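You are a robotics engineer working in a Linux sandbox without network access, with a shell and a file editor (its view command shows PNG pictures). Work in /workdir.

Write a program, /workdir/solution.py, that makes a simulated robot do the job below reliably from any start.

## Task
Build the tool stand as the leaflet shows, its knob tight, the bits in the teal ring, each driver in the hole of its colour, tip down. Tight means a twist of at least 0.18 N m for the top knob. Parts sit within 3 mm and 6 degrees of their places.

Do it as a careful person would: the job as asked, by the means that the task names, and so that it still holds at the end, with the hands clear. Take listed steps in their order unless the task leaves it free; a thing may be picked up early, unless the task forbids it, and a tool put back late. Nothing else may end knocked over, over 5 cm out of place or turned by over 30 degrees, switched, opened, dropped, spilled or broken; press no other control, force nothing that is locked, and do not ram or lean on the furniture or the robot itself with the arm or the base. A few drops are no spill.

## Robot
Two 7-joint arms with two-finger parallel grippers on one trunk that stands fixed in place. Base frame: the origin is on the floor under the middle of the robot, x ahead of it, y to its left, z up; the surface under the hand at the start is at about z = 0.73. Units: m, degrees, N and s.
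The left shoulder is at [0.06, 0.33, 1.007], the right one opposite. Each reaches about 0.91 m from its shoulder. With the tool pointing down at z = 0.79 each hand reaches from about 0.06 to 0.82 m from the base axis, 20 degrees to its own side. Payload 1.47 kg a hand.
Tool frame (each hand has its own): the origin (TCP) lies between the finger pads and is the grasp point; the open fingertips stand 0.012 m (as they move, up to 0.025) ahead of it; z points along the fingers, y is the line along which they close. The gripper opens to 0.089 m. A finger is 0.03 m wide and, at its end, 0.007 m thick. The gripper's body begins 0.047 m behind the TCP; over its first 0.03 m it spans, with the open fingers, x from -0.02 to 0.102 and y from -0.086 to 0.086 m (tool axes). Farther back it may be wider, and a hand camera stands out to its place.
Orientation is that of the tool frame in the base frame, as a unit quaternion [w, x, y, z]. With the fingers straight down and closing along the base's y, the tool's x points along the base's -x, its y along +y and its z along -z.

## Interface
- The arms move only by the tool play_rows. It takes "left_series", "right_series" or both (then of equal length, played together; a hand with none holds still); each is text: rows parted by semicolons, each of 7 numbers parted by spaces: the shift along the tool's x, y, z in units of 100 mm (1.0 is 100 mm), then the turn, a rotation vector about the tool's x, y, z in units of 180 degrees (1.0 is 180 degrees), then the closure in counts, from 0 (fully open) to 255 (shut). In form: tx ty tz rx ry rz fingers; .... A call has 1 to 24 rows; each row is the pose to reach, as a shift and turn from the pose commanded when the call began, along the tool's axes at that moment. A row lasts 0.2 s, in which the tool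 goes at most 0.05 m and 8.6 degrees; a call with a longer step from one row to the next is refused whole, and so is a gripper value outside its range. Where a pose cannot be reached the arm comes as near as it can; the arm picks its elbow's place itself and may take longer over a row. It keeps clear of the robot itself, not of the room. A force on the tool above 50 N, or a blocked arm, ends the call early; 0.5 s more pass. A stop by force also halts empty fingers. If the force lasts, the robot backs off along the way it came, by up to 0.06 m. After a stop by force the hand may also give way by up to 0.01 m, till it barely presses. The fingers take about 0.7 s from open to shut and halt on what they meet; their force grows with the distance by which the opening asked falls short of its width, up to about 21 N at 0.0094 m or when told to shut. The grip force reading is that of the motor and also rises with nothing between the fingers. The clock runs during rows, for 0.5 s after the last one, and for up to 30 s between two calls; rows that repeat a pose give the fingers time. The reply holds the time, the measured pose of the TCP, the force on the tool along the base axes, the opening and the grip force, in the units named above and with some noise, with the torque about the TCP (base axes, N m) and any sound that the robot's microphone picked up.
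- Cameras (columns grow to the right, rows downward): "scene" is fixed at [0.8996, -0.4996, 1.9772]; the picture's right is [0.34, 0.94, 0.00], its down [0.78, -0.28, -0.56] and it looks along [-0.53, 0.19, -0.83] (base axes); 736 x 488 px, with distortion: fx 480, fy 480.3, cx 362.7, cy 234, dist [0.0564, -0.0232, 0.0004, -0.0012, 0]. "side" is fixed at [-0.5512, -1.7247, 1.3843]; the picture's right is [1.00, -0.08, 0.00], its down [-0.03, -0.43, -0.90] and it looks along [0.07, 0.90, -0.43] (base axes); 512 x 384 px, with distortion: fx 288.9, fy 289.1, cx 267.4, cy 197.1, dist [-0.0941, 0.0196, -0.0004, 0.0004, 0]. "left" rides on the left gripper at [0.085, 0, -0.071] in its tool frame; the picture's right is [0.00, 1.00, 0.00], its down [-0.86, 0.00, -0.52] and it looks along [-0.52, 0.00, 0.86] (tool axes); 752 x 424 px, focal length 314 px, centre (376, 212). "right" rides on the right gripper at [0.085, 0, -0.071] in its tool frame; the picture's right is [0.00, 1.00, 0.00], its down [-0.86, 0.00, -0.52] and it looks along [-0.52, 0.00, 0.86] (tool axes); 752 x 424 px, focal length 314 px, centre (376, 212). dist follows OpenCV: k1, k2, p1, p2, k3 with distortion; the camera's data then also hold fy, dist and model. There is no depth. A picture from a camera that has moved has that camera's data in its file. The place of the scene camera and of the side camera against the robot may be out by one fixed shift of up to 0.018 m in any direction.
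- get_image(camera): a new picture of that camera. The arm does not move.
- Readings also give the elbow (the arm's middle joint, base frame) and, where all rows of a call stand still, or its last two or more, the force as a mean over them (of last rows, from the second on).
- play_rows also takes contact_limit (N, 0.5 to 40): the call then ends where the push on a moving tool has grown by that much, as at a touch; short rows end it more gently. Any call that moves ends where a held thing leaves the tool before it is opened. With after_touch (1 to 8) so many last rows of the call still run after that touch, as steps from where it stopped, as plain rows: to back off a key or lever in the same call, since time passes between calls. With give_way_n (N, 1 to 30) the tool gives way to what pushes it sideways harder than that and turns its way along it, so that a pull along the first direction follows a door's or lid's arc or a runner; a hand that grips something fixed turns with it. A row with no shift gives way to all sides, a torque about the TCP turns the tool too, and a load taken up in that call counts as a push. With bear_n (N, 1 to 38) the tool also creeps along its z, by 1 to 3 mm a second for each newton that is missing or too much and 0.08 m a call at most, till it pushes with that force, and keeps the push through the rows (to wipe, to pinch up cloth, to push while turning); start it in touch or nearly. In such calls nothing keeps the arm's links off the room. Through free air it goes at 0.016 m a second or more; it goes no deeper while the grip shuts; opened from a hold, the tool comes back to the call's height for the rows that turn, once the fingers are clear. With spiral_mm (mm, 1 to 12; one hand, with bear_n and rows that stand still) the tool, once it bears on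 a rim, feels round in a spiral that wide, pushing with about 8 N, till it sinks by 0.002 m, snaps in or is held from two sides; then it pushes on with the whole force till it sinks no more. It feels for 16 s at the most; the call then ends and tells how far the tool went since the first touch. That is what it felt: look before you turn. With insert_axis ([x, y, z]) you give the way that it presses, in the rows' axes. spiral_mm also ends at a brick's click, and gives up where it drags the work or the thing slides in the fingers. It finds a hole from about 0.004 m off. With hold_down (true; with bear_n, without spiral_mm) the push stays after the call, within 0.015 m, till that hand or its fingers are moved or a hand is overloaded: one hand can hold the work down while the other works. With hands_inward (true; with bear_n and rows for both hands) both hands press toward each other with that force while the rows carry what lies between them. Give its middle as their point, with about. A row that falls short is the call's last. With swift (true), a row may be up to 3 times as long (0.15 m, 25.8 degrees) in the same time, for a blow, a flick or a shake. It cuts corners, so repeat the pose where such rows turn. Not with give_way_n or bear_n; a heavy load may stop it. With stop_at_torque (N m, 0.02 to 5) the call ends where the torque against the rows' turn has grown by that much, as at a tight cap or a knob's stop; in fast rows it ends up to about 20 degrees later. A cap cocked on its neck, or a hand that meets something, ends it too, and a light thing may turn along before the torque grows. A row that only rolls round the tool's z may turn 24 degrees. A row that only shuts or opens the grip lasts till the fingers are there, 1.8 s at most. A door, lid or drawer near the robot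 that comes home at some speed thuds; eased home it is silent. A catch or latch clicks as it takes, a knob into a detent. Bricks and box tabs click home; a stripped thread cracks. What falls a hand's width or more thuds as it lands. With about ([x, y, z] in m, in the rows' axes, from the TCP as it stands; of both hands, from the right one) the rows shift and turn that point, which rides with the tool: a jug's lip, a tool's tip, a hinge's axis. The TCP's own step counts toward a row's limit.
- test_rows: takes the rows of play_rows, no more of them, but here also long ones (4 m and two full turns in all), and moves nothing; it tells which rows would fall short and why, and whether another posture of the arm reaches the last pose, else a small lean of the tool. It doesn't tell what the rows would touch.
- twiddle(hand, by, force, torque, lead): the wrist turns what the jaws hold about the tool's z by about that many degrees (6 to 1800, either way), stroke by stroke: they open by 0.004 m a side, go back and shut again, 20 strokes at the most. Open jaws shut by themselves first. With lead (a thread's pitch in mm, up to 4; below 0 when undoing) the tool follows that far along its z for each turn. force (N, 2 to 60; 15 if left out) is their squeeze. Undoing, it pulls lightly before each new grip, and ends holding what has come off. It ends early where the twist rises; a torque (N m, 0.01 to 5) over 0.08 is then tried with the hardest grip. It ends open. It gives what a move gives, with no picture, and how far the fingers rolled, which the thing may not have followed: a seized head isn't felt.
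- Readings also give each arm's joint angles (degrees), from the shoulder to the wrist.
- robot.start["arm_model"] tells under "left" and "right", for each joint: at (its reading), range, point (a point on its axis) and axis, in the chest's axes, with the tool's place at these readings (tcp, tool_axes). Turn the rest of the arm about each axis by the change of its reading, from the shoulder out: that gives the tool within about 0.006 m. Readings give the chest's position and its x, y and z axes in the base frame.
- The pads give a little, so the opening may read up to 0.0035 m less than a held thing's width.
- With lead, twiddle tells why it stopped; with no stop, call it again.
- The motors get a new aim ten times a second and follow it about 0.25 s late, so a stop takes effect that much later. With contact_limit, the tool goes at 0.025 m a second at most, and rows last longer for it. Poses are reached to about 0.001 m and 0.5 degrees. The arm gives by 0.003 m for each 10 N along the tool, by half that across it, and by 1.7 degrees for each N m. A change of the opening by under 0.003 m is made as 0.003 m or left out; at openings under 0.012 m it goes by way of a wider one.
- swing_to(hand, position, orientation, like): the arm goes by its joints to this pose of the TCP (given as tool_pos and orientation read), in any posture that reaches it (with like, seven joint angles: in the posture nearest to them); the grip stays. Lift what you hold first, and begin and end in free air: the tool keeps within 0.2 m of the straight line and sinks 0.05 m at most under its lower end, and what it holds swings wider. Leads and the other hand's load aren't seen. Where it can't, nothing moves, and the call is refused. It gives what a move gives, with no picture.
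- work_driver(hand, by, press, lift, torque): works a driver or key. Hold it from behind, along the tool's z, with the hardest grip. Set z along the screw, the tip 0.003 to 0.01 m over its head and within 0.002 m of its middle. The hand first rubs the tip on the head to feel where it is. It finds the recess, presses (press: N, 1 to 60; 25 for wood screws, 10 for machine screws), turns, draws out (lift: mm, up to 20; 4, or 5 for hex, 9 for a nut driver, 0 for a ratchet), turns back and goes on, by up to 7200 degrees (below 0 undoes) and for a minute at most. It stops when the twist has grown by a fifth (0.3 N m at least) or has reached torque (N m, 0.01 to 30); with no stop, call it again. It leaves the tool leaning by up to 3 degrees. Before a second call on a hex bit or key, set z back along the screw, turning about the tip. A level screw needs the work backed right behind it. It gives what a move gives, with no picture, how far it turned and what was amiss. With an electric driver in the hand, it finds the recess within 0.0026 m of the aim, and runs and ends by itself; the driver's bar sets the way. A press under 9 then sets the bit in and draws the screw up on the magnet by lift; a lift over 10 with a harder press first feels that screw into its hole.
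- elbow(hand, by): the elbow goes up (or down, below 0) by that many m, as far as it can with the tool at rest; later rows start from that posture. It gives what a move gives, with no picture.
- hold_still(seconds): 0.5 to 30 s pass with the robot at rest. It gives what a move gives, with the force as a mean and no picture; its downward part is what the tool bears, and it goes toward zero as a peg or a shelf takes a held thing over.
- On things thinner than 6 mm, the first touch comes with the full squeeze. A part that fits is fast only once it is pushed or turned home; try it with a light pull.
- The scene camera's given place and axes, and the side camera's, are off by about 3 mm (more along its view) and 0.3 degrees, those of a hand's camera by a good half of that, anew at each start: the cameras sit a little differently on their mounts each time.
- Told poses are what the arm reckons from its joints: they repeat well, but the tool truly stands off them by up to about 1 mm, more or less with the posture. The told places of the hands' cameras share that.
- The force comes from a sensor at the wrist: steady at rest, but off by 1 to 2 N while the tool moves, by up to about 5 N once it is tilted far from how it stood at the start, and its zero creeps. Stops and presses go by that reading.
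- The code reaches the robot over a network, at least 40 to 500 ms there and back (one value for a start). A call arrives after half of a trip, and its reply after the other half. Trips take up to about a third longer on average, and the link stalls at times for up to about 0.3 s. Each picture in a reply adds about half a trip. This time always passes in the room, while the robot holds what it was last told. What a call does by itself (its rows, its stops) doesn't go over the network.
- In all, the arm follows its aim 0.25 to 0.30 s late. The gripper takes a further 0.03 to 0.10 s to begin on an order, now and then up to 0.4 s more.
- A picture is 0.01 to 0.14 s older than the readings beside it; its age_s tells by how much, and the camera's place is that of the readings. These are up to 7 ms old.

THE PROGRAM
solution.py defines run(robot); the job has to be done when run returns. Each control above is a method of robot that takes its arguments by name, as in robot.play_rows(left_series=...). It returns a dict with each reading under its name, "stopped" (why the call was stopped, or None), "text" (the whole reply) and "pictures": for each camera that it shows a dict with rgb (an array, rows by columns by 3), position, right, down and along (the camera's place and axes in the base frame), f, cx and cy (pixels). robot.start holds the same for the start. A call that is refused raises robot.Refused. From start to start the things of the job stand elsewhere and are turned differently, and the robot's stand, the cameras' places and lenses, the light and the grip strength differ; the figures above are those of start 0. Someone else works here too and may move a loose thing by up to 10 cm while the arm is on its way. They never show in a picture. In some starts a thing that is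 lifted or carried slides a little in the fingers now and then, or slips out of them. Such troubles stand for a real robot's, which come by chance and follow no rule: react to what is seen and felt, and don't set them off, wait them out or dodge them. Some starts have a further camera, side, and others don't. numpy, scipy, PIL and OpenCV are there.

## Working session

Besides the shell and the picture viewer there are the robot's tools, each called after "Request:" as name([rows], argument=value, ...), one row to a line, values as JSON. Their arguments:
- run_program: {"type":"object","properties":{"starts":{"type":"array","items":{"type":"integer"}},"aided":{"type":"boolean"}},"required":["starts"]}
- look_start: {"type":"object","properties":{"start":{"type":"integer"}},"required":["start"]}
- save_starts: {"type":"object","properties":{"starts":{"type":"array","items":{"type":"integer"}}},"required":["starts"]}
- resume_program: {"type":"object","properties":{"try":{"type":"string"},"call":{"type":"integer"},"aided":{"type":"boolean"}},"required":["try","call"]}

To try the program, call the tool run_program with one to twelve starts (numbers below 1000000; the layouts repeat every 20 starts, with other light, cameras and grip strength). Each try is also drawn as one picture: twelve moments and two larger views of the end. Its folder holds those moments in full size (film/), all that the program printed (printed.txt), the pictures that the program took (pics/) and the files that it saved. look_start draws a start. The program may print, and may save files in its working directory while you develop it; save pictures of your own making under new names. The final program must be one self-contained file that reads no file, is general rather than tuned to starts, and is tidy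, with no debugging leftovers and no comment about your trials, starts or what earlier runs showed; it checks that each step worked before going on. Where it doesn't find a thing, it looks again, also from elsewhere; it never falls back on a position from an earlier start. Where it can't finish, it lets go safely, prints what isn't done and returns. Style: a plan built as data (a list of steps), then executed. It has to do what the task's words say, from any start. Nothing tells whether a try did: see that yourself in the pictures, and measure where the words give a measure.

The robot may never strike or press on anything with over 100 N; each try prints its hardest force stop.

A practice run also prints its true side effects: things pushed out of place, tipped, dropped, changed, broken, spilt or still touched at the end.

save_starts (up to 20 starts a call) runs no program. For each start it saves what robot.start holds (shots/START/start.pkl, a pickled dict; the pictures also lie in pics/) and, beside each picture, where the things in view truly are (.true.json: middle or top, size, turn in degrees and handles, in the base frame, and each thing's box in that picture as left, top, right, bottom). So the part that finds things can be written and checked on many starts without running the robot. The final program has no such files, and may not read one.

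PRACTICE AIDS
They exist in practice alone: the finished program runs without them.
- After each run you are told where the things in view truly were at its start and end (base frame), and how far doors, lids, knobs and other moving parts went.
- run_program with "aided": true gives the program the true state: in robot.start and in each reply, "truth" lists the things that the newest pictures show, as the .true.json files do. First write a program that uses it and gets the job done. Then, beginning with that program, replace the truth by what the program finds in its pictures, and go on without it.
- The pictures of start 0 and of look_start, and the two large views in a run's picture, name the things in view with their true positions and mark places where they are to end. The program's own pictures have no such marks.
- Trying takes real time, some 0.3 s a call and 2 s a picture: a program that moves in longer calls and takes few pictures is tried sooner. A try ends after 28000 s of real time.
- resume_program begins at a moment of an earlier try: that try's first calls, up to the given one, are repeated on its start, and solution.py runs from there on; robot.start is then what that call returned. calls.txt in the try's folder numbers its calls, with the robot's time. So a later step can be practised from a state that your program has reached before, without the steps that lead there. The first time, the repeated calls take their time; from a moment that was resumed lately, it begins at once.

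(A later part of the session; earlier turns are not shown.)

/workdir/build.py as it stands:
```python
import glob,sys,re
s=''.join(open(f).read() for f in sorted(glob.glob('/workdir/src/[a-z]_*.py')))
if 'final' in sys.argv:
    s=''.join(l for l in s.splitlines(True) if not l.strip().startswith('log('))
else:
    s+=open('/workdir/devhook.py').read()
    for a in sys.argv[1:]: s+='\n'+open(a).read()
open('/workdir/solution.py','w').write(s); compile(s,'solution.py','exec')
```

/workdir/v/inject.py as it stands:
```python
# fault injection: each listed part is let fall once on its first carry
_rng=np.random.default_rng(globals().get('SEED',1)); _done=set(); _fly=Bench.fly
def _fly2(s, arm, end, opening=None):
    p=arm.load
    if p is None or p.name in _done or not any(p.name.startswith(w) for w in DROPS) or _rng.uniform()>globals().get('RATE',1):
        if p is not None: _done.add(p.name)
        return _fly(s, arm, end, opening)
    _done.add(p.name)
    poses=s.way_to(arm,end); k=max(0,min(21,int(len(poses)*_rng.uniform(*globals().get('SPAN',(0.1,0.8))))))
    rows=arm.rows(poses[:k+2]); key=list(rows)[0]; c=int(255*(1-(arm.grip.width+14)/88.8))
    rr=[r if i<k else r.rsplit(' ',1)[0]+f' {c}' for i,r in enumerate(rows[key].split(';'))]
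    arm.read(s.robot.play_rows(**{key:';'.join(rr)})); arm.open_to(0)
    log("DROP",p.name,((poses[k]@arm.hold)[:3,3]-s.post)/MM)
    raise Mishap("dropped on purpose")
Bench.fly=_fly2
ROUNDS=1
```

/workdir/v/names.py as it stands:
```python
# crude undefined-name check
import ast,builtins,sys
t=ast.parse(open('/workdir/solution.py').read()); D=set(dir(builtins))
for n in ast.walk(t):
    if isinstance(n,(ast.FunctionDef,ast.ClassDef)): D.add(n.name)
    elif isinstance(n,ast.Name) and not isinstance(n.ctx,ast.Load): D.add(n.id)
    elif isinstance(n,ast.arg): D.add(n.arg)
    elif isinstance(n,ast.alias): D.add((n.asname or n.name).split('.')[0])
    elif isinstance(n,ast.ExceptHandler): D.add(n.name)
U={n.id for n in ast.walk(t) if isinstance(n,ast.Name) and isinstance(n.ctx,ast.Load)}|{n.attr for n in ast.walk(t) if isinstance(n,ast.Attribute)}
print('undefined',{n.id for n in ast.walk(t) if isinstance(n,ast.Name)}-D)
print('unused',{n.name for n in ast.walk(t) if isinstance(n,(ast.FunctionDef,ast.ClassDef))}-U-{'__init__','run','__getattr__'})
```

Request:
run_program(starts=[106,107,108,109,110,111])

```text
start 106: the program ran to its end; ended at 873 s after 408 calls; force stops 0; side effects: none; picture: runs/031_start106/film.png
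truly, at the start (base frame, m): well disc middle [0.348, 0.227, 0.744], turned -78.0 degrees; spacer tube middle [0.448, -0.084, 0.745], turned -169.0 degrees; colour disc middle [0.526, 0.208, 0.741], turned -107.0 degrees; bit ring middle [0.308, -0.134, 0.741], turned 135.0 degrees; precision driver middle [0.564, -0.177, 0.795], turned -90.0 degrees; precision driver middle [0.526, -0.213, 0.795], turned -90.0 degrees; precision driver middle [0.564, -0.249, 0.795], turned -90.0 degrees; precision driver middle [0.526, -0.141, 0.795], turned -90.0 degrees; precision driver middle [0.526, -0.249, 0.795], turned -90.0 degrees; precision driver middle [0.564, -0.213, 0.795], turned -90.0 degrees; precision driver middle [0.526, -0.177, 0.795], turned -90.0 degrees; precision driver middle [0.564, -0.141, 0.795], turned -90.0 degrees; spare bit middle [0.448, -0.132, 0.748], turned -90.0 degrees; spare bit middle [0.448, -0.157, 0.748], turned -90.0 degrees; spare bit middle [0.448, -0.182, 0.748], turned -90.0 degrees; spare bit middle [0.448, -0.207, 0.748], turned -90.0 degrees
truly, at the end (base frame, m): well disc middle [0.49, 0.01, 0.762], turned -90.0 degrees; spacer tube middle [0.489, 0.009, 0.791], turned -140.0 degrees; colour disc middle [0.49, 0.01, 0.817], turned -90.0 degrees; bit ring middle [0.49, 0.01, 0.839], turned -91.0 degrees; precision driver middle [0.438, 0.011, 0.813], turned -80.0 degrees; precision driver middle [0.451, -0.027, 0.813], turned -60.0 degrees; precision driver middle [0.49, -0.044, 0.813], turned -101.0 degrees; precision driver middle [0.526, -0.028, 0.813], turned -91.0 degrees; precision driver middle [0.542, 0.01, 0.813], turned -40.0 degrees; precision driver middle [0.529, 0.047, 0.813], turned -30.0 degrees; precision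 driver middle [0.49, 0.062, 0.813], turned -90.0 degrees; precision driver middle [0.454, 0.048, 0.813], turned -80.0 degrees; spare bit middle [0.506, 0.036, 0.846], turned -141.0 degrees; spare bit middle [0.521, 0.01, 0.846], turned 159.0 degrees; spare bit middle [0.475, 0.037, 0.846], turned -80.0 degrees; spare bit middle [0.505, -0.017, 0.846], turned 99.0 degrees

start 107: the program ran to its end; ended at 1040 s after 460 calls; force stops 0; side effects: none; picture: runs/031_start107/film.png
truly, at the start (base frame, m): well disc middle [0.493, 0.115, 0.744], turned -174.0 degrees; spacer tube middle [0.497, 0.265, 0.745], turned 112.0 degrees; colour disc middle [0.679, 0.131, 0.741], turned 177.0 degrees; bit ring middle [0.456, -0.207, 0.741], turned -36.0 degrees; precision driver middle [0.664, -0.227, 0.795], turned -90.0 degrees; precision driver middle [0.626, -0.263, 0.795], turned -90.0 degrees; precision driver middle [0.664, -0.299, 0.795], turned -90.0 degrees; precision driver middle [0.626, -0.191, 0.795], turned -90.0 degrees; precision driver middle [0.626, -0.299, 0.795], turned -90.0 degrees; precision driver middle [0.664, -0.263, 0.795], turned -90.0 degrees; precision driver middle [0.626, -0.227, 0.795], turned -90.0 degrees; precision driver middle [0.664, -0.191, 0.795], turned -90.0 degrees; spare bit middle [0.548, -0.182, 0.748], turned -90.0 degrees; spare bit middle [0.548, -0.207, 0.748], turned -90.0 degrees; spare bit middle [0.548, -0.232, 0.748], turned -90.0 degrees; spare bit middle [0.548, -0.257, 0.748], turned -90.0 degrees
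truly, at the end (base frame, m): well disc middle [0.59, -0.039, 0.762], turned -90.0 degrees; colour disc middle [0.59, -0.04, 0.817], turned -90.0 degrees; bit ring middle [0.59, -0.04, 0.839], turned -91.0 degrees; precision driver middle [0.537, -0.039, 0.813], turned -40.0 degrees; precision driver middle [0.552, -0.078, 0.813], turned -64.0 degrees; precision driver middle [0.591, -0.094, 0.813], turned -100.0 degrees; precision driver middle [0.628, -0.077, 0.813], turned -101.0 degrees; precision driver middle [0.643, -0.041, 0.813], turned -41.0 degrees; precision driver middle [0.628, -0.003, 0.813], turned -31.0 degrees; precision driver middle [0.59, 0.013, 0.813], turned -90.0 degrees; precision driver middle [0.554, -0.003, 0.813], turned -69.0 degrees; spare bit middle [0.607, -0.013, 0.846], turned -140.0 degrees; spare bit middle [0.622, -0.041, 0.846], turned 159.0 degrees; spare bit middle [0.575, -0.012, 0.846], turned -71.0 degrees; spare bit middle [0.606, -0.066, 0.846], turned 100.0 degrees; spare bit middle [0.559, -0.039, 0.846], turned -20.0 degrees
put the colour disc on the post: the fingers missed the colour disc

start 108: the program ran to its end; ended at 1014 s after 405 calls; force stops 0; side effects: none; picture: runs/031_start108/film.png
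truly, at the start (base frame, m): well disc middle [0.401, 0.169, 0.744], turned -24.0 degrees; spacer tube middle [0.425, -0.028, 0.745], turned 98.0 degrees; colour disc middle [0.585, 0.251, 0.741], turned 78.0 degrees; bit ring middle [0.681, -0.322, 0.741], turned -19.0 degrees; precision driver middle [0.614, -0.177, 0.795], turned -90.0 degrees; precision driver middle [0.576, -0.213, 0.795], turned -90.0 degrees; precision driver middle [0.614, -0.249, 0.795], turned -90.0 degrees; precision driver middle [0.576, -0.141, 0.795], turned -90.0 degrees; precision driver middle [0.576, -0.249, 0.795], turned -90.0 degrees; precision driver middle [0.614, -0.213, 0.795], turned -90.0 degrees; precision driver middle [0.576, -0.177, 0.795], turned -90.0 degrees; precision driver middle [0.614, -0.141, 0.795], turned -90.0 degrees; spare bit middle [0.498, -0.132, 0.748], turned -90.0 degrees; spare bit middle [0.498, -0.157, 0.748], turned -90.0 degrees; spare bit middle [0.498, -0.182, 0.748], turned -90.0 degrees; spare bit middle [0.498, -0.207, 0.748], turned -90.0 degrees
truly, at the end (base frame, m): well disc middle [0.54, 0.01, 0.762], turned -90.0 degrees; spacer tube middle [0.539, 0.009, 0.791], turned 177.0 degrees; colour disc middle [0.54, 0.009, 0.817], turned -90.0 degrees; bit ring middle [0.54, 0.01, 0.839], turned -90.0 degrees; precision driver middle [0.488, 0.01, 0.813], turned -80.0 degrees; precision driver middle [0.502, -0.029, 0.813], turned -60.0 degrees; precision driver middle [0.541, -0.044, 0.813], turned -110.0 degrees; precision driver middle [0.576, -0.028, 0.813], turned -101.0 degrees; precision driver middle [0.592, 0.01, 0.813], turned -49.0 degrees; precision driver middle [0.578, 0.047, 0.813], turned -30.0 degrees; precision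 driver middle [0.539, 0.063, 0.813], turned -90.0 degrees; precision driver middle [0.503, 0.047, 0.813], turned -69.0 degrees; spare bit middle [0.556, 0.037, 0.846], turned -140.0 degrees; spare bit middle [0.571, 0.01, 0.846], turned 160.0 degrees; spare bit middle [0.526, 0.036, 0.846], turned -70.0 degrees; spare bit middle [0.51, 0.01, 0.846], turned -11.0 degrees

start 109: the program ran to its end; ended at 1298 s after 558 calls; force stops 0; side effects: none; picture: runs/031_start109/film.png
truly, at the start (base frame, m): well disc middle [0.313, 0.161, 0.744], turned -100.0 degrees; spacer tube middle [0.276, -0.024, 0.745], turned 145.0 degrees; colour disc middle [0.482, 0.148, 0.741], turned -172.0 degrees; bit ring middle [0.284, -0.177, 0.741], turned 151.0 degrees; precision driver middle [0.514, -0.227, 0.795], turned -90.0 degrees; precision driver middle [0.476, -0.263, 0.795], turned -90.0 degrees; precision driver middle [0.514, -0.299, 0.795], turned -90.0 degrees; precision driver middle [0.476, -0.191, 0.795], turned -90.0 degrees; precision driver middle [0.476, -0.299, 0.795], turned -90.0 degrees; precision driver middle [0.514, -0.263, 0.795], turned -90.0 degrees; precision driver middle [0.476, -0.227, 0.795], turned -90.0 degrees; precision driver middle [0.514, -0.191, 0.795], turned -90.0 degrees; spare bit middle [0.398, -0.182, 0.748], turned -90.0 degrees; spare bit middle [0.398, -0.207, 0.748], turned -90.0 degrees; spare bit middle [0.398, -0.232, 0.748], turned -90.0 degrees; spare bit middle [0.398, -0.257, 0.748], turned -90.0 degrees
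truly, at the end (base frame, m): well disc middle [0.439, -0.039, 0.762], turned -90.0 degrees; spacer tube middle [0.438, -0.037, 0.791], turned -114.0 degrees; colour disc middle [0.439, -0.039, 0.817], turned -90.0 degrees; bit ring middle [0.439, -0.039, 0.839], turned -90.0 degrees; precision driver middle [0.387, -0.038, 0.813], turned -79.0 degrees; precision driver middle [0.4, -0.076, 0.813], turned -41.0 degrees; precision driver middle [0.439, -0.092, 0.813], turned -100.0 degrees; precision driver middle [0.476, -0.076, 0.813], turned -100.0 degrees; precision driver middle [0.491, -0.039, 0.813], turned -50.0 degrees; precision driver middle [0.478, -0.001, 0.813], turned -30.0 degrees; precision driver middle [0.438, 0.015, 0.813], turned -89.0 degrees; precision driver middle [0.402, -0.001, 0.813], turned -80.0 degrees; spare bit middle [0.455, -0.012, 0.846], turned -140.0 degrees; spare bit middle [0.47, -0.039, 0.846], turned 160.0 degrees; spare bit middle [0.424, -0.012, 0.846], turned -80.0 degrees; spare bit middle [0.454, -0.066, 0.846], turned -107.0 degrees
put the spacer tube on the post: the spacer tube slipped out of the fingers
put bit 3 in the teal ring: the right arm stopped on its way: stopped in row 5 (right hand): the held thing left the tool; the commanded pose is now the measured one
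put bit 2 in the teal ring: the right arm stopped on its way: stopped in row 11 (right hand): the held thing left the tool; the commanded pose is now the measured one

start 110: the program ran to its end; ended at 1004 s after 408 calls; force stops 0; side effects: none; picture: runs/031_start110/film.png
truly, at the start (base frame, m): well disc middle [0.284, 0.367, 0.744], turned 88.0 degrees; spacer tube middle [0.321, 0.19, 0.745], turned 94.0 degrees; colour disc middle [0.478, 0.273, 0.741], turned -177.0 degrees; bit ring middle [0.298, 0.033, 0.741], turned -166.0 degrees; precision driver middle [0.514, -0.077, 0.795], turned -90.0 degrees; precision driver middle [0.476, -0.113, 0.795], turned -90.0 degrees; precision driver middle [0.514, -0.149, 0.795], turned -90.0 degrees; precision driver middle [0.476, -0.041, 0.795], turned -90.0 degrees; precision driver middle [0.476, -0.149, 0.795], turned -90.0 degrees; precision driver middle [0.514, -0.113, 0.795], turned -90.0 degrees; precision driver middle [0.476, -0.077, 0.795], turned -90.0 degrees; precision driver middle [0.514, -0.041, 0.795], turned -90.0 degrees; spare bit middle [0.398, -0.032, 0.748], turned -90.0 degrees; spare bit middle [0.398, -0.057, 0.748], turned -90.0 degrees; spare bit middle [0.398, -0.082, 0.748], turned -90.0 degrees; spare bit middle [0.398, -0.107, 0.748], turned -90.0 degrees
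truly, at the end (base frame, m): well disc middle [0.439, 0.11, 0.762], turned -90.0 degrees; spacer tube middle [0.439, 0.109, 0.791], turned 156.0 degrees; colour disc middle [0.44, 0.11, 0.817], turned -90.0 degrees; bit ring middle [0.44, 0.11, 0.839], turned -90.0 degrees; precision driver middle [0.387, 0.109, 0.813], turned -109.0 degrees; precision driver middle [0.401, 0.072, 0.813], turned -70.0 degrees; precision driver middle [0.441, 0.057, 0.813], turned -110.0 degrees; precision driver middle [0.476, 0.072, 0.813], turned -89.0 degrees; precision driver middle [0.493, 0.109, 0.813], turned -50.0 degrees; precision driver middle [0.478, 0.147, 0.813], turned -100.0 degrees; precision driver middle [0.439, 0.162, 0.813], turned -90.0 degrees; precision driver middle [0.403, 0.147, 0.813], turned -140.0 degrees; spare bit middle [0.456, 0.137, 0.846], turned -140.0 degrees; spare bit middle [0.425, 0.136, 0.846], turned -90.0 degrees; spare bit middle [0.455, 0.083, 0.846], turned 50.0 degrees; spare bit middle [0.425, 0.083, 0.846], turned -60.0 degrees

start 111: the program ran to its end; ended at 1183 s after 461 calls; force stops 0; side effects: none; picture: runs/031_start111/film.png
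truly, at the start (base frame, m): well disc middle [0.293, 0.269, 0.744], turned -112.0 degrees; spacer tube middle [0.289, 0.052, 0.745], turned -2.0 degrees; colour disc middle [0.5, 0.271, 0.741], turned -107.0 degrees; bit ring middle [0.326, -0.038, 0.741], turned -20.0 degrees; precision driver middle [0.514, -0.077, 0.795], turned -90.0 degrees; precision driver middle [0.476, -0.113, 0.795], turned -90.0 degrees; precision driver middle [0.514, -0.149, 0.795], turned -90.0 degrees; precision driver middle [0.476, -0.041, 0.795], turned -90.0 degrees; precision driver middle [0.476, -0.149, 0.795], turned -90.0 degrees; precision driver middle [0.514, -0.113, 0.795], turned -90.0 degrees; precision driver middle [0.476, -0.077, 0.795], turned -90.0 degrees; precision driver middle [0.514, -0.041, 0.795], turned -90.0 degrees; spare bit middle [0.398, -0.032, 0.748], turned -90.0 degrees; spare bit middle [0.398, -0.057, 0.748], turned -90.0 degrees; spare bit middle [0.398, -0.082, 0.748], turned -90.0 degrees; spare bit middle [0.398, -0.107, 0.748], turned -90.0 degrees
truly, at the end (base frame, m): well disc middle [0.44, 0.11, 0.762], turned -87.0 degrees; colour disc middle [0.44, 0.11, 0.817], turned -88.0 degrees; bit ring middle [0.44, 0.11, 0.839], turned -88.0 degrees; precision driver middle [0.388, 0.108, 0.813], turned -107.0 degrees; precision driver middle [0.403, 0.071, 0.813], turned -38.0 degrees; precision driver middle [0.443, 0.057, 0.813], turned -98.0 degrees; precision driver middle [0.478, 0.074, 0.813], turned -87.0 degrees; precision driver middle [0.492, 0.112, 0.813], turned -48.0 degrees; precision driver middle [0.477, 0.149, 0.813], turned -98.0 degrees; precision driver middle [0.437, 0.163, 0.813], turned -88.0 degrees; precision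 driver middle [0.401, 0.145, 0.813], turned 22.0 degrees; spare bit middle [0.455, 0.138, 0.846], turned -138.0 degrees; spare bit middle [0.424, 0.137, 0.846], turned -87.0 degrees; spare bit middle [0.456, 0.084, 0.846], turned 52.0 degrees; spare bit middle [0.426, 0.083, 0.846], turned -28.0 degrees; top knob middle [0.44, 0.11, 0.861], turned -36.0 degrees
```

View /workdir/runs/031_start109/film.png

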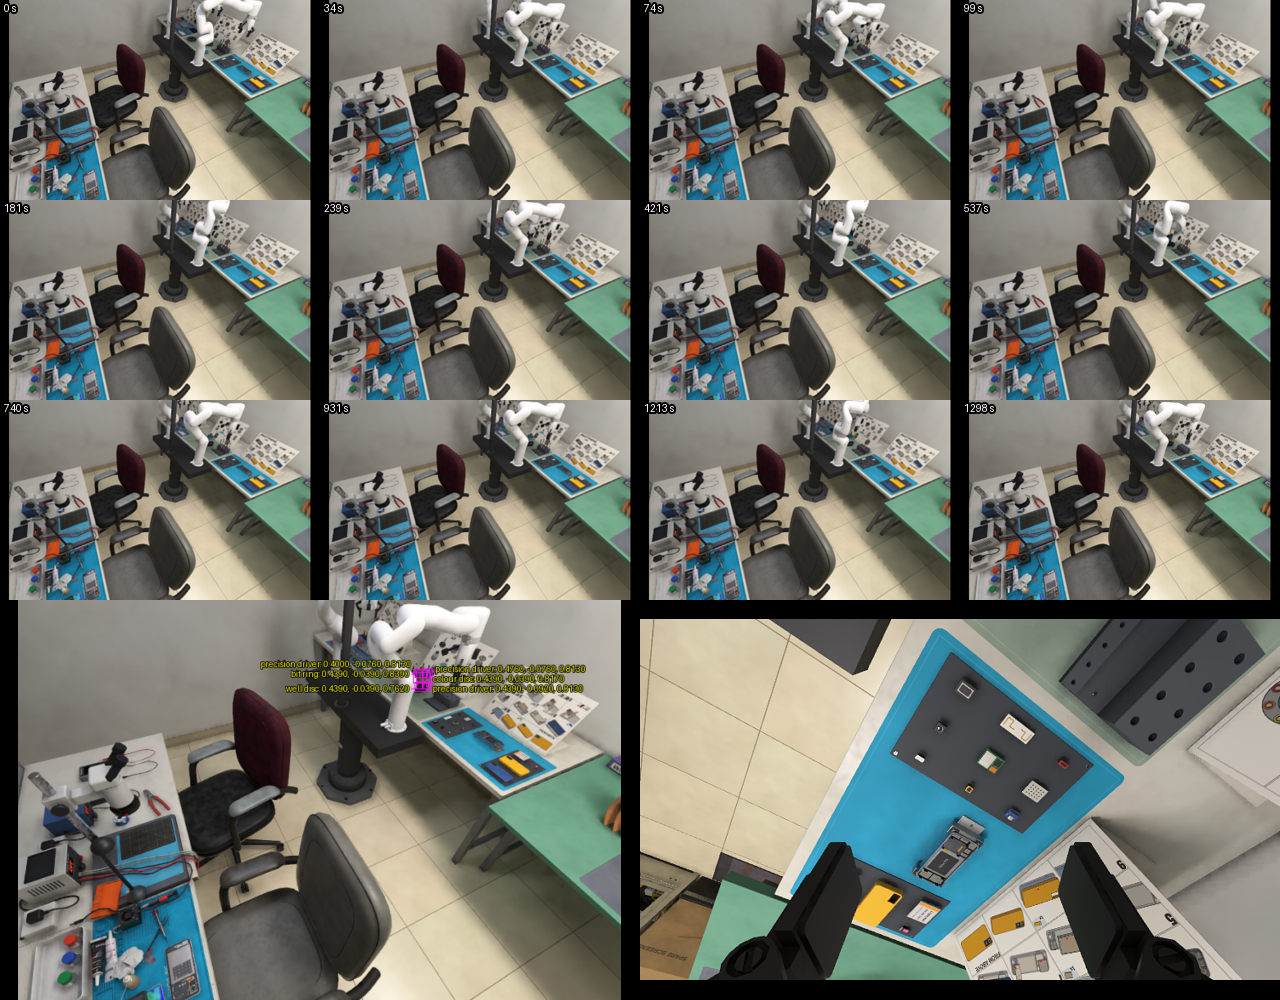

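```bash
cd /workdir; cp solution.py v/final_a.py; ls runs/031_start109 runs/031_start109/film; cat runs/031_start109/printed.txt; tail -5 runs/031_start109/calls.txt | cut -c1-200; ls runs/031_start109/pics | tail -5
```

```text
runs/031_start109:
calls.txt
film
film.png
pics
printed.txt
solution.py

runs/031_start109/film:
00_0s.png
01_34s.png
02_74s.png
03_99s.png
04_181s.png
05_239s.png
06_421s.png
07_537s.png
08_740s.png
09_931s.png
10_1213s.png
11_1298s.png
put the spacer tube on the post: the spacer tube slipped out of the fingers
put bit 3 in the teal ring: the right arm stopped on its way: stopped in row 5 (right hand): the held thing left the tool; the commanded pose is now the measured one
put bit 2 in the teal ring: the right arm stopped on its way: stopped in row 11 (right hand): the held thing left the tool; the commanded pose is now the measured one
554 1266.5 s get_image
555 1288.5 s play_rows
556 1294.1 s play_rows
557 1296.6 s play_rows
558 1298.3 s swing_to
597_right.png
600_right.json
600_right.png
603_right.json
603_right.png
```

```bash
cd /workdir && cat > v/endm.py <<'E'
# montage of the last close-ups of each try, cropped round the stand
import sys,glob,cv2,json,numpy as np
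rows=[]
for d in sorted(glob.glob('/workdir/runs/'+sys.argv[1]+'*')):
    ps=sorted([p for p in glob.glob(d+'/pics/*.png') if 'left' in p or 'right' in p],key=lambda f:int(f.split('/')[-1].split('_')[0]))[-4:]
    tiles=[]
    for p in ps:
        im=cv2.imread(p); t=im[0:330,226:526].copy(); cv2.putText(t,d.split('start')[-1],(3,15),0,0.5,(0,0,255),1); tiles.append(t)
    rows.append(np.hstack(tiles))
n=int(sys.argv[2]) if len(sys.argv)>2 else 0
cv2.imwrite('/workdir/v/end.png',np.vstack(rows[n:n+3]))
E
python3 v/endm.py 031 3
```

```text
(no output)
```

View /workdir/v/end.png

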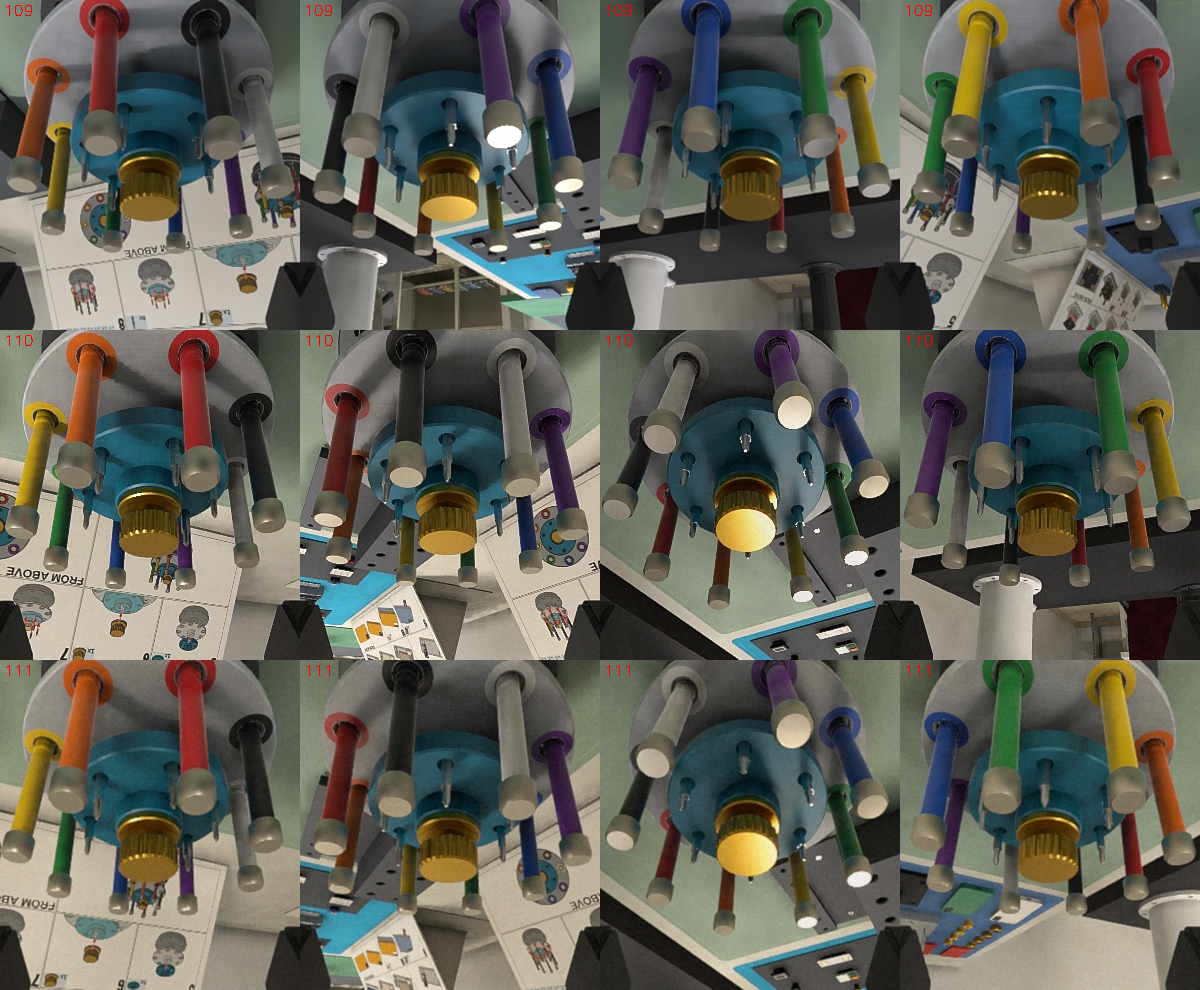

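```bash
cd /workdir && python3 v/endm.py 031 0
```

```text
(no output)
```

View /workdir/v/end.png

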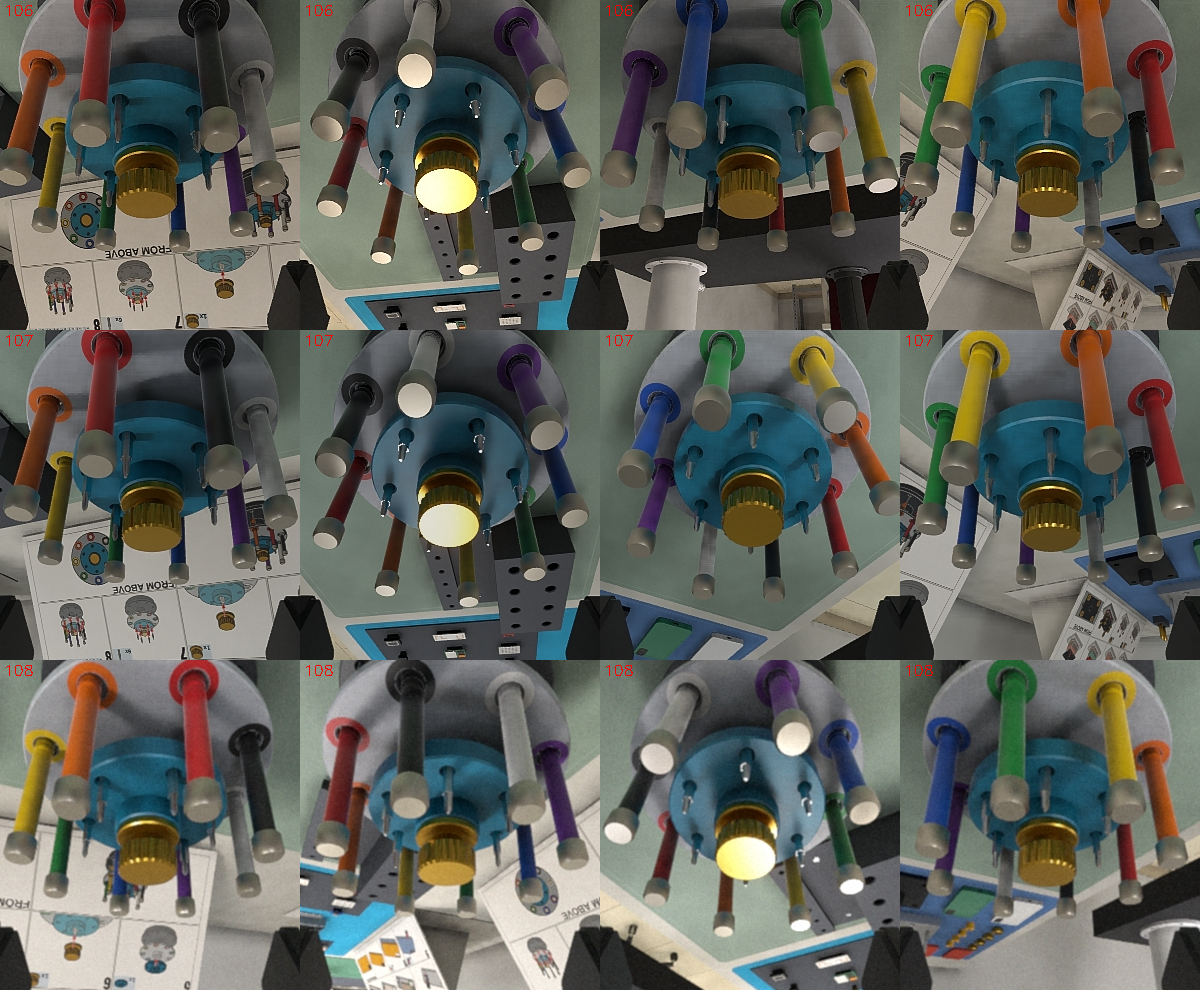

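```bash
cd /workdir && cat > v/x.py <<'E'
import time as _t; DROPS=("driver",); SPAN=(-0.1,0.9); RATE=0.3; SEED=int(_t.time()*1000)%100000
E
python3 build.py v/x.py v/inject.py && python3 v/names.py
```

```text
undefined {'STATE'}
unused set()
```

Request:
run_program(starts=[72,73,74,75,76,77], aided=true)

```text
start 72: the program ran to its end; ended at 1228 s after 598 calls; force stops 0; side effects: none; picture: runs/032_start72/film.png
truly, at the start (base frame, m): well disc middle [0.404, 0.235, 0.744], turned -85.0 degrees; spacer tube middle [0.385, 0.005, 0.745], turned 177.0 degrees; colour disc middle [0.648, 0.295, 0.741], turned 74.0 degrees; bit ring middle [0.353, -0.171, 0.741], turned -129.0 degrees; precision driver middle [0.614, -0.127, 0.795], turned -90.0 degrees; precision driver middle [0.576, -0.163, 0.795], turned -90.0 degrees; precision driver middle [0.614, -0.199, 0.795], turned -90.0 degrees; precision driver middle [0.576, -0.091, 0.795], turned -90.0 degrees; precision driver middle [0.576, -0.199, 0.795], turned -90.0 degrees; precision driver middle [0.614, -0.163, 0.795], turned -90.0 degrees; precision driver middle [0.576, -0.127, 0.795], turned -90.0 degrees; precision driver middle [0.614, -0.091, 0.795], turned -90.0 degrees; spare bit middle [0.498, -0.082, 0.748], turned -90.0 degrees; spare bit middle [0.498, -0.107, 0.748], turned -90.0 degrees; spare bit middle [0.498, -0.132, 0.748], turned -90.0 degrees; spare bit middle [0.498, -0.157, 0.748], turned -90.0 degrees
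truly, at the end (base frame, m): well disc middle [0.541, 0.06, 0.762], turned -92.0 degrees; spacer tube middle [0.541, 0.06, 0.791], turned -135.0 degrees; colour disc middle [0.541, 0.06, 0.817], turned -92.0 degrees; bit ring middle [0.541, 0.06, 0.839], turned -92.0 degrees; precision driver middle [0.489, 0.063, 0.813], turned -81.0 degrees; precision driver middle [0.501, 0.024, 0.813], turned -32.0 degrees; precision driver middle [0.539, 0.007, 0.813], turned -92.0 degrees; precision driver middle [0.578, 0.021, 0.813], turned -92.0 degrees; precision driver middle [0.593, 0.057, 0.813], turned -52.0 degrees; precision driver middle [0.58, 0.097, 0.813], turned -32.0 degrees; precision driver middle [0.544, 0.113, 0.813], turned -66.0 degrees; precision driver middle [0.505, 0.1, 0.813], turned 50.0 degrees; spare bit middle [0.572, 0.059, 0.846], turned 166.0 degrees; spare bit middle [0.526, 0.09, 0.846], turned -82.0 degrees; spare bit middle [0.558, 0.033, 0.846], turned 102.0 degrees; spare bit middle [0.511, 0.061, 0.846], turned -14.0 degrees
put the matching driver in hole 3: dropped on purpose
put the matching driver in hole 4: dropped on purpose
put the matching driver in hole 8: dropped on purpose

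start 73: the program ran to its end; ended at 1346 s after 536 calls; force stops 0; side effects: none; picture: runs/032_start73/film.png
truly, at the start (base frame, m): well disc middle [0.381, 0.133, 0.744], turned 69.0 degrees; spacer tube middle [0.349, -0.131, 0.745], turned -38.0 degrees; colour disc middle [0.577, 0.203, 0.741], turned -22.0 degrees; bit ring middle [0.392, -0.243, 0.741], turned -167.0 degrees; precision driver middle [0.614, -0.177, 0.795], turned -90.0 degrees; precision driver middle [0.576, -0.213, 0.795], turned -90.0 degrees; precision driver middle [0.614, -0.249, 0.795], turned -90.0 degrees; precision driver middle [0.576, -0.141, 0.795], turned -90.0 degrees; precision driver middle [0.576, -0.249, 0.795], turned -90.0 degrees; precision driver middle [0.614, -0.213, 0.795], turned -90.0 degrees; precision driver middle [0.576, -0.177, 0.795], turned -90.0 degrees; precision driver middle [0.614, -0.141, 0.795], turned -90.0 degrees; spare bit middle [0.498, -0.132, 0.748], turned -90.0 degrees; spare bit middle [0.498, -0.157, 0.748], turned -90.0 degrees; spare bit middle [0.498, -0.182, 0.748], turned -90.0 degrees; spare bit middle [0.498, -0.207, 0.748], turned -90.0 degrees
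truly, at the end (base frame, m): well disc middle [0.54, 0.01, 0.762], turned -89.0 degrees; spacer tube middle [0.54, 0.011, 0.791], turned -90.0 degrees; colour disc middle [0.54, 0.01, 0.817], turned -90.0 degrees; bit ring middle [0.54, 0.01, 0.839], turned -90.0 degrees; precision driver middle [0.488, 0.011, 0.813], turned -80.0 degrees; precision driver middle [0.501, -0.027, 0.813], turned -30.0 degrees; precision driver middle [0.541, -0.043, 0.813], turned -81.0 degrees; precision driver middle [0.577, -0.026, 0.813], turned -79.0 degrees; precision driver middle [0.592, 0.011, 0.813], turned -40.0 degrees; precision driver middle [0.578, 0.048, 0.813], turned -29.0 degrees; precision driver middle [0.541, 0.062, 0.813], turned -45.0 degrees; precision driver middle [0.503, 0.048, 0.813], turned -49.0 degrees; top knob middle [0.54, 0.01, 0.861], turned 30.0 degrees; large camera middle [0.39, -0.405, 0.744], turned -90.0 degrees; vibration motor middle [0.39, -0.46, 0.743], turned -90.0 degrees; glued phone middle [0.38, 0.415, 0.735], turned -88.0 degrees
put the spacer tube on the post: the spacer tube is not where it was
put the matching driver in hole 3: dropped on purpose
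put the matching driver in hole 4: dropped on purpose

start 74: the program ran to its end; ended at 1429 s after 657 calls; force stops 0; side effects: none; picture: runs/032_start74/film.png
truly, at the start (base frame, m): well disc middle [0.284, 0.221, 0.744], turned -95.0 degrees; spacer tube middle [0.327, -0.264, 0.745], turned 160.0 degrees; colour disc middle [0.481, 0.262, 0.741], turned -83.0 degrees; bit ring middle [0.303, -0.085, 0.741], turned 113.0 degrees; precision driver middle [0.514, -0.177, 0.795], turned -90.0 degrees; precision driver middle [0.476, -0.213, 0.795], turned -90.0 degrees; precision driver middle [0.514, -0.249, 0.795], turned -90.0 degrees; precision driver middle [0.476, -0.141, 0.795], turned -90.0 degrees; precision driver middle [0.476, -0.249, 0.795], turned -90.0 degrees; precision driver middle [0.514, -0.213, 0.795], turned -90.0 degrees; precision driver middle [0.476, -0.177, 0.795], turned -90.0 degrees; precision driver middle [0.514, -0.141, 0.795], turned -90.0 degrees; spare bit middle [0.398, -0.132, 0.748], turned -90.0 degrees; spare bit middle [0.398, -0.157, 0.748], turned -90.0 degrees; spare bit middle [0.398, -0.182, 0.748], turned -90.0 degrees; spare bit middle [0.398, -0.207, 0.748], turned -90.0 degrees
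truly, at the end (base frame, m): well disc middle [0.44, 0.009, 0.762], turned -90.0 degrees; spacer tube middle [0.441, 0.01, 0.791], turned 101.0 degrees; colour disc middle [0.441, 0.01, 0.817], turned -90.0 degrees; bit ring middle [0.441, 0.01, 0.839], turned -90.0 degrees; precision driver middle [0.388, 0.011, 0.813], turned -79.0 degrees; precision driver middle [0.402, -0.027, 0.813], turned -60.0 degrees; precision driver middle [0.441, -0.043, 0.813], turned -109.0 degrees; precision driver middle [0.477, -0.027, 0.813], turned -91.0 degrees; precision driver middle [0.493, 0.011, 0.813], turned -49.0 degrees; precision driver middle [0.479, 0.048, 0.813], turned -30.0 degrees; precision driver middle [0.44, 0.064, 0.813], turned -90.0 degrees; precision driver middle [0.404, 0.048, 0.813], turned -82.0 degrees; spare bit middle [0.472, 0.01, 0.846], turned -56.0 degrees; spare bit middle [0.425, 0.037, 0.846], turned -80.0 degrees; spare bit middle [0.41, 0.01, 0.846], turned -10.0 degrees; spare bit middle [0.426, -0.017, 0.846], turned 171.0 degrees
put bit 5 in the teal ring: the right arm stopped on its way: stopped in row 4 (right hand): the held thing left the tool; the commanded pose is now the measured one
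put the matching driver in hole 4: dropped on purpose
put the matching driver in hole 7: dropped on purpose

start 75: the program ran to its end; ended at 1891 s after 735 calls; force stops 0; side effects: none; picture: runs/032_start75/film.png
truly, at the start (base frame, m): well disc middle [0.331, 0.351, 0.744], turned -94.0 degrees; spacer tube middle [0.454, 0.013, 0.745], turned 161.0 degrees; colour disc middle [0.497, 0.315, 0.741], turned -171.0 degrees; bit ring middle [0.362, 0.144, 0.741], turned 76.0 degrees; precision driver middle [0.564, -0.077, 0.795], turned -90.0 degrees; precision driver middle [0.526, -0.113, 0.795], turned -90.0 degrees; precision driver middle [0.564, -0.149, 0.795], turned -90.0 degrees; precision driver middle [0.526, -0.041, 0.795], turned -90.0 degrees; precision driver middle [0.526, -0.149, 0.795], turned -90.0 degrees; precision driver middle [0.564, -0.113, 0.795], turned -90.0 degrees; precision driver middle [0.526, -0.077, 0.795], turned -90.0 degrees; precision driver middle [0.564, -0.041, 0.795], turned -90.0 degrees; spare bit middle [0.448, -0.032, 0.748], turned -90.0 degrees; spare bit middle [0.448, -0.057, 0.748], turned -90.0 degrees; spare bit middle [0.448, -0.082, 0.748], turned -90.0 degrees; spare bit middle [0.448, -0.107, 0.748], turned -90.0 degrees
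truly, at the end (base frame, m): well disc middle [0.491, 0.11, 0.762], turned -96.0 degrees; spacer tube middle [0.491, 0.11, 0.791], turned 164.0 degrees; colour disc middle [0.491, 0.11, 0.817], turned -96.0 degrees; bit ring middle [0.491, 0.11, 0.839], turned -96.0 degrees; precision driver middle [0.439, 0.116, 0.813], turned -39.0 degrees; precision driver middle [0.45, 0.077, 0.813], turned -37.0 degrees; precision driver middle [0.485, 0.056, 0.813], turned -96.0 degrees; precision driver middle [0.523, 0.068, 0.813], turned -107.0 degrees; precision driver middle [0.543, 0.104, 0.813], turned -41.0 degrees; precision driver middle [0.533, 0.144, 0.813], turned -151.0 degrees; precision driver middle [0.497, 0.162, 0.813], turned -17.0 degrees; precision driver middle [0.458, 0.152, 0.813], turned -77.0 degrees; spare bit middle [0.51, 0.135, 0.846], turned -146.0 degrees; spare bit middle [0.479, 0.139, 0.846], turned -96.0 degrees; spare bit middle [0.504, 0.082, 0.846], turned 44.0 degrees; spare bit middle [0.473, 0.085, 0.846], turned -36.0 degrees
put the matching driver in hole 2: dropped on purpose
put the matching driver in hole 3: dropped on purpose
put the matching driver in hole 1: dropped on purpose
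put the matching driver in hole 5: dropped on purpose

start 76: the program ran to its end; ended at 1658 s after 720 calls; force stops 0; side effects: none; picture: runs/032_start76/film.png
truly, at the start (base frame, m): well disc middle [0.448, 0.07, 0.744], turned 25.0 degrees; spacer tube middle [0.485, -0.253, 0.745], turned -19.0 degrees; colour disc middle [0.631, 0.115, 0.741], turned -94.0 degrees; bit ring middle [0.466, -0.093, 0.741], turned 86.0 degrees; precision driver middle [0.664, -0.277, 0.795], turned -90.0 degrees; precision driver middle [0.626, -0.313, 0.795], turned -90.0 degrees; precision driver middle [0.664, -0.349, 0.795], turned -90.0 degrees; precision driver middle [0.626, -0.241, 0.795], turned -90.0 degrees; precision driver middle [0.626, -0.349, 0.795], turned -90.0 degrees; precision driver middle [0.664, -0.313, 0.795], turned -90.0 degrees; precision driver middle [0.626, -0.277, 0.795], turned -90.0 degrees; precision driver middle [0.664, -0.241, 0.795], turned -90.0 degrees; spare bit middle [0.548, -0.233, 0.748], turned -90.0 degrees; spare bit middle [0.548, -0.258, 0.748], turned -90.0 degrees; spare bit middle [0.548, -0.283, 0.748], turned -90.0 degrees; spare bit middle [0.548, -0.308, 0.748], turned -90.0 degrees
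truly, at the end (base frame, m): well disc middle [0.59, -0.09, 0.762], turned -91.0 degrees; spacer tube middle [0.59, -0.09, 0.791], turned -89.0 degrees; colour disc middle [0.59, -0.09, 0.817], turned -91.0 degrees; bit ring middle [0.59, -0.09, 0.839], turned -91.0 degrees; precision driver middle [0.538, -0.088, 0.813], turned -47.0 degrees; precision driver middle [0.371, -0.004, 0.735], turned 178.0 degrees; precision driver middle [0.588, -0.142, 0.813], turned -113.0 degrees; precision driver middle [0.626, -0.128, 0.813], turned -92.0 degrees; precision driver middle [0.644, -0.092, 0.813], turned -48.0 degrees; precision driver middle [0.629, -0.053, 0.813], turned 148.0 degrees; precision driver middle [0.59, -0.036, 0.813], turned -90.0 degrees; precision driver middle [0.553, -0.053, 0.813], turned -81.0 degrees; spare bit middle [0.606, -0.064, 0.846], turned -140.0 degrees; spare bit middle [0.575, -0.063, 0.846], turned -83.0 degrees; spare bit middle [0.605, -0.118, 0.846], turned 98.0 degrees; spare bit middle [0.559, -0.09, 0.846], turned -11.0 degrees
put bit 4 in the teal ring: the bit 4 slipped out of the fingers
put the matching driver in hole 2: dropped on purpose
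put the matching driver in hole 7: dropped on purpose
put the matching driver in hole 6: dropped on purpose
put the matching driver in hole 6: the left arm stopped on its way: stopped in row 12 (left hand): the held thing left the tool; the commanded pose is now the measured one
put the matching driver in hole 6: there is no room to put the driver 2 down
put the matching driver in hole 6: there is no room to put the driver 2 down
put the matching driver in hole 6: there is no room to put the driver 2 down
put the matching driver in hole 6: there is no room to put the driver 2 down
not done: put the matching driver in hole 6

start 77: the program ran to its end; ended at 1879 s after 805 calls; force stops 0; side effects: none; picture: runs/032_start77/film.png
truly, at the start (base frame, m): well disc middle [0.409, 0.145, 0.744], turned -45.0 degrees; spacer tube middle [0.377, -0.299, 0.745], turned 133.0 degrees; colour disc middle [0.592, 0.144, 0.741], turned -13.0 degrees; bit ring middle [0.389, -0.166, 0.741], turned 115.0 degrees; precision driver middle [0.614, -0.227, 0.795], turned -90.0 degrees; precision driver middle [0.576, -0.263, 0.795], turned -90.0 degrees; precision driver middle [0.614, -0.299, 0.795], turned -90.0 degrees; precision driver middle [0.576, -0.191, 0.795], turned -90.0 degrees; precision driver middle [0.576, -0.299, 0.795], turned -90.0 degrees; precision driver middle [0.614, -0.263, 0.795], turned -90.0 degrees; precision driver middle [0.576, -0.227, 0.795], turned -90.0 degrees; precision driver middle [0.614, -0.191, 0.795], turned -90.0 degrees; spare bit middle [0.498, -0.183, 0.748], turned -90.0 degrees; spare bit middle [0.498, -0.208, 0.748], turned -90.0 degrees; spare bit middle [0.498, -0.233, 0.748], turned -90.0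 degrees; spare bit middle [0.498, -0.258, 0.748], turned -90.0 degrees
truly, at the end (base frame, m): well disc middle [0.539, -0.041, 0.762], turned -90.0 degrees; spacer tube middle [0.539, -0.041, 0.791], turned 93.0 degrees; colour disc middle [0.539, -0.041, 0.817], turned -90.0 degrees; bit ring middle [0.539, -0.041, 0.839], turned -91.0 degrees; precision driver middle [0.371, -0.004, 0.735], turned 5.0 degrees; precision driver middle [0.503, -0.078, 0.813], turned 162.0 degrees; precision driver middle [0.54, -0.095, 0.813], turned -100.0 degrees; precision driver middle [0.607, -0.143, 0.735], turned -100.0 degrees; precision driver middle [0.592, -0.04, 0.813], turned 85.0 degrees; precision driver middle [0.578, -0.004, 0.813], turned -40.0 degrees; precision driver middle [0.54, 0.012, 0.813], turned -85.0 degrees; precision driver middle [0.502, -0.002, 0.813], turned -80.0 degrees; spare bit middle [0.57, -0.041, 0.846], turned 159.0 degrees; spare bit middle [0.554, -0.067, 0.846], turned 99.0 degrees; spare bit middle [0.524, -0.067, 0.846], turned -112.0 degrees; top knob middle [0.54, -0.041, 0.861], turned 160.0 degrees
put the spacer tube on the post: there is no room to grip the spacer tube
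put the spacer tube on the post: the spacer tube is not where it was
put the matching driver in hole 3: dropped on purpose
put the matching driver in hole 1: dropped on purpose
put the matching driver in hole 1: the fingers met something on their way to the driver 1
put the matching driver in hole 8: dropped on purpose
put the matching driver in hole 8: there is no room to grip the driver 4
put the matching driver in hole 8: there is no room to grip the driver 4
put the matching driver in hole 8: there is no room to grip the driver 4
put the matching driver in hole 8: there is no room to grip the driver 4
put the matching driver in hole 8: there is no room to grip the driver 4
put the matching driver in hole 5: dropped on purpose
put the matching driver in hole 5: there is no room to put the driver 7 down
put the matching driver in hole 5: there is no room to put the driver 7 down
put the matching driver in hole 5: there is no room to put the driver 7 down
put the matching driver in hole 5: there is no room to put the driver 7 down
put the matching driver in hole 5: there is no room to put the driver 7 down
not done: put the matching driver in hole 8
not done: put the matching driver in hole 5
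```

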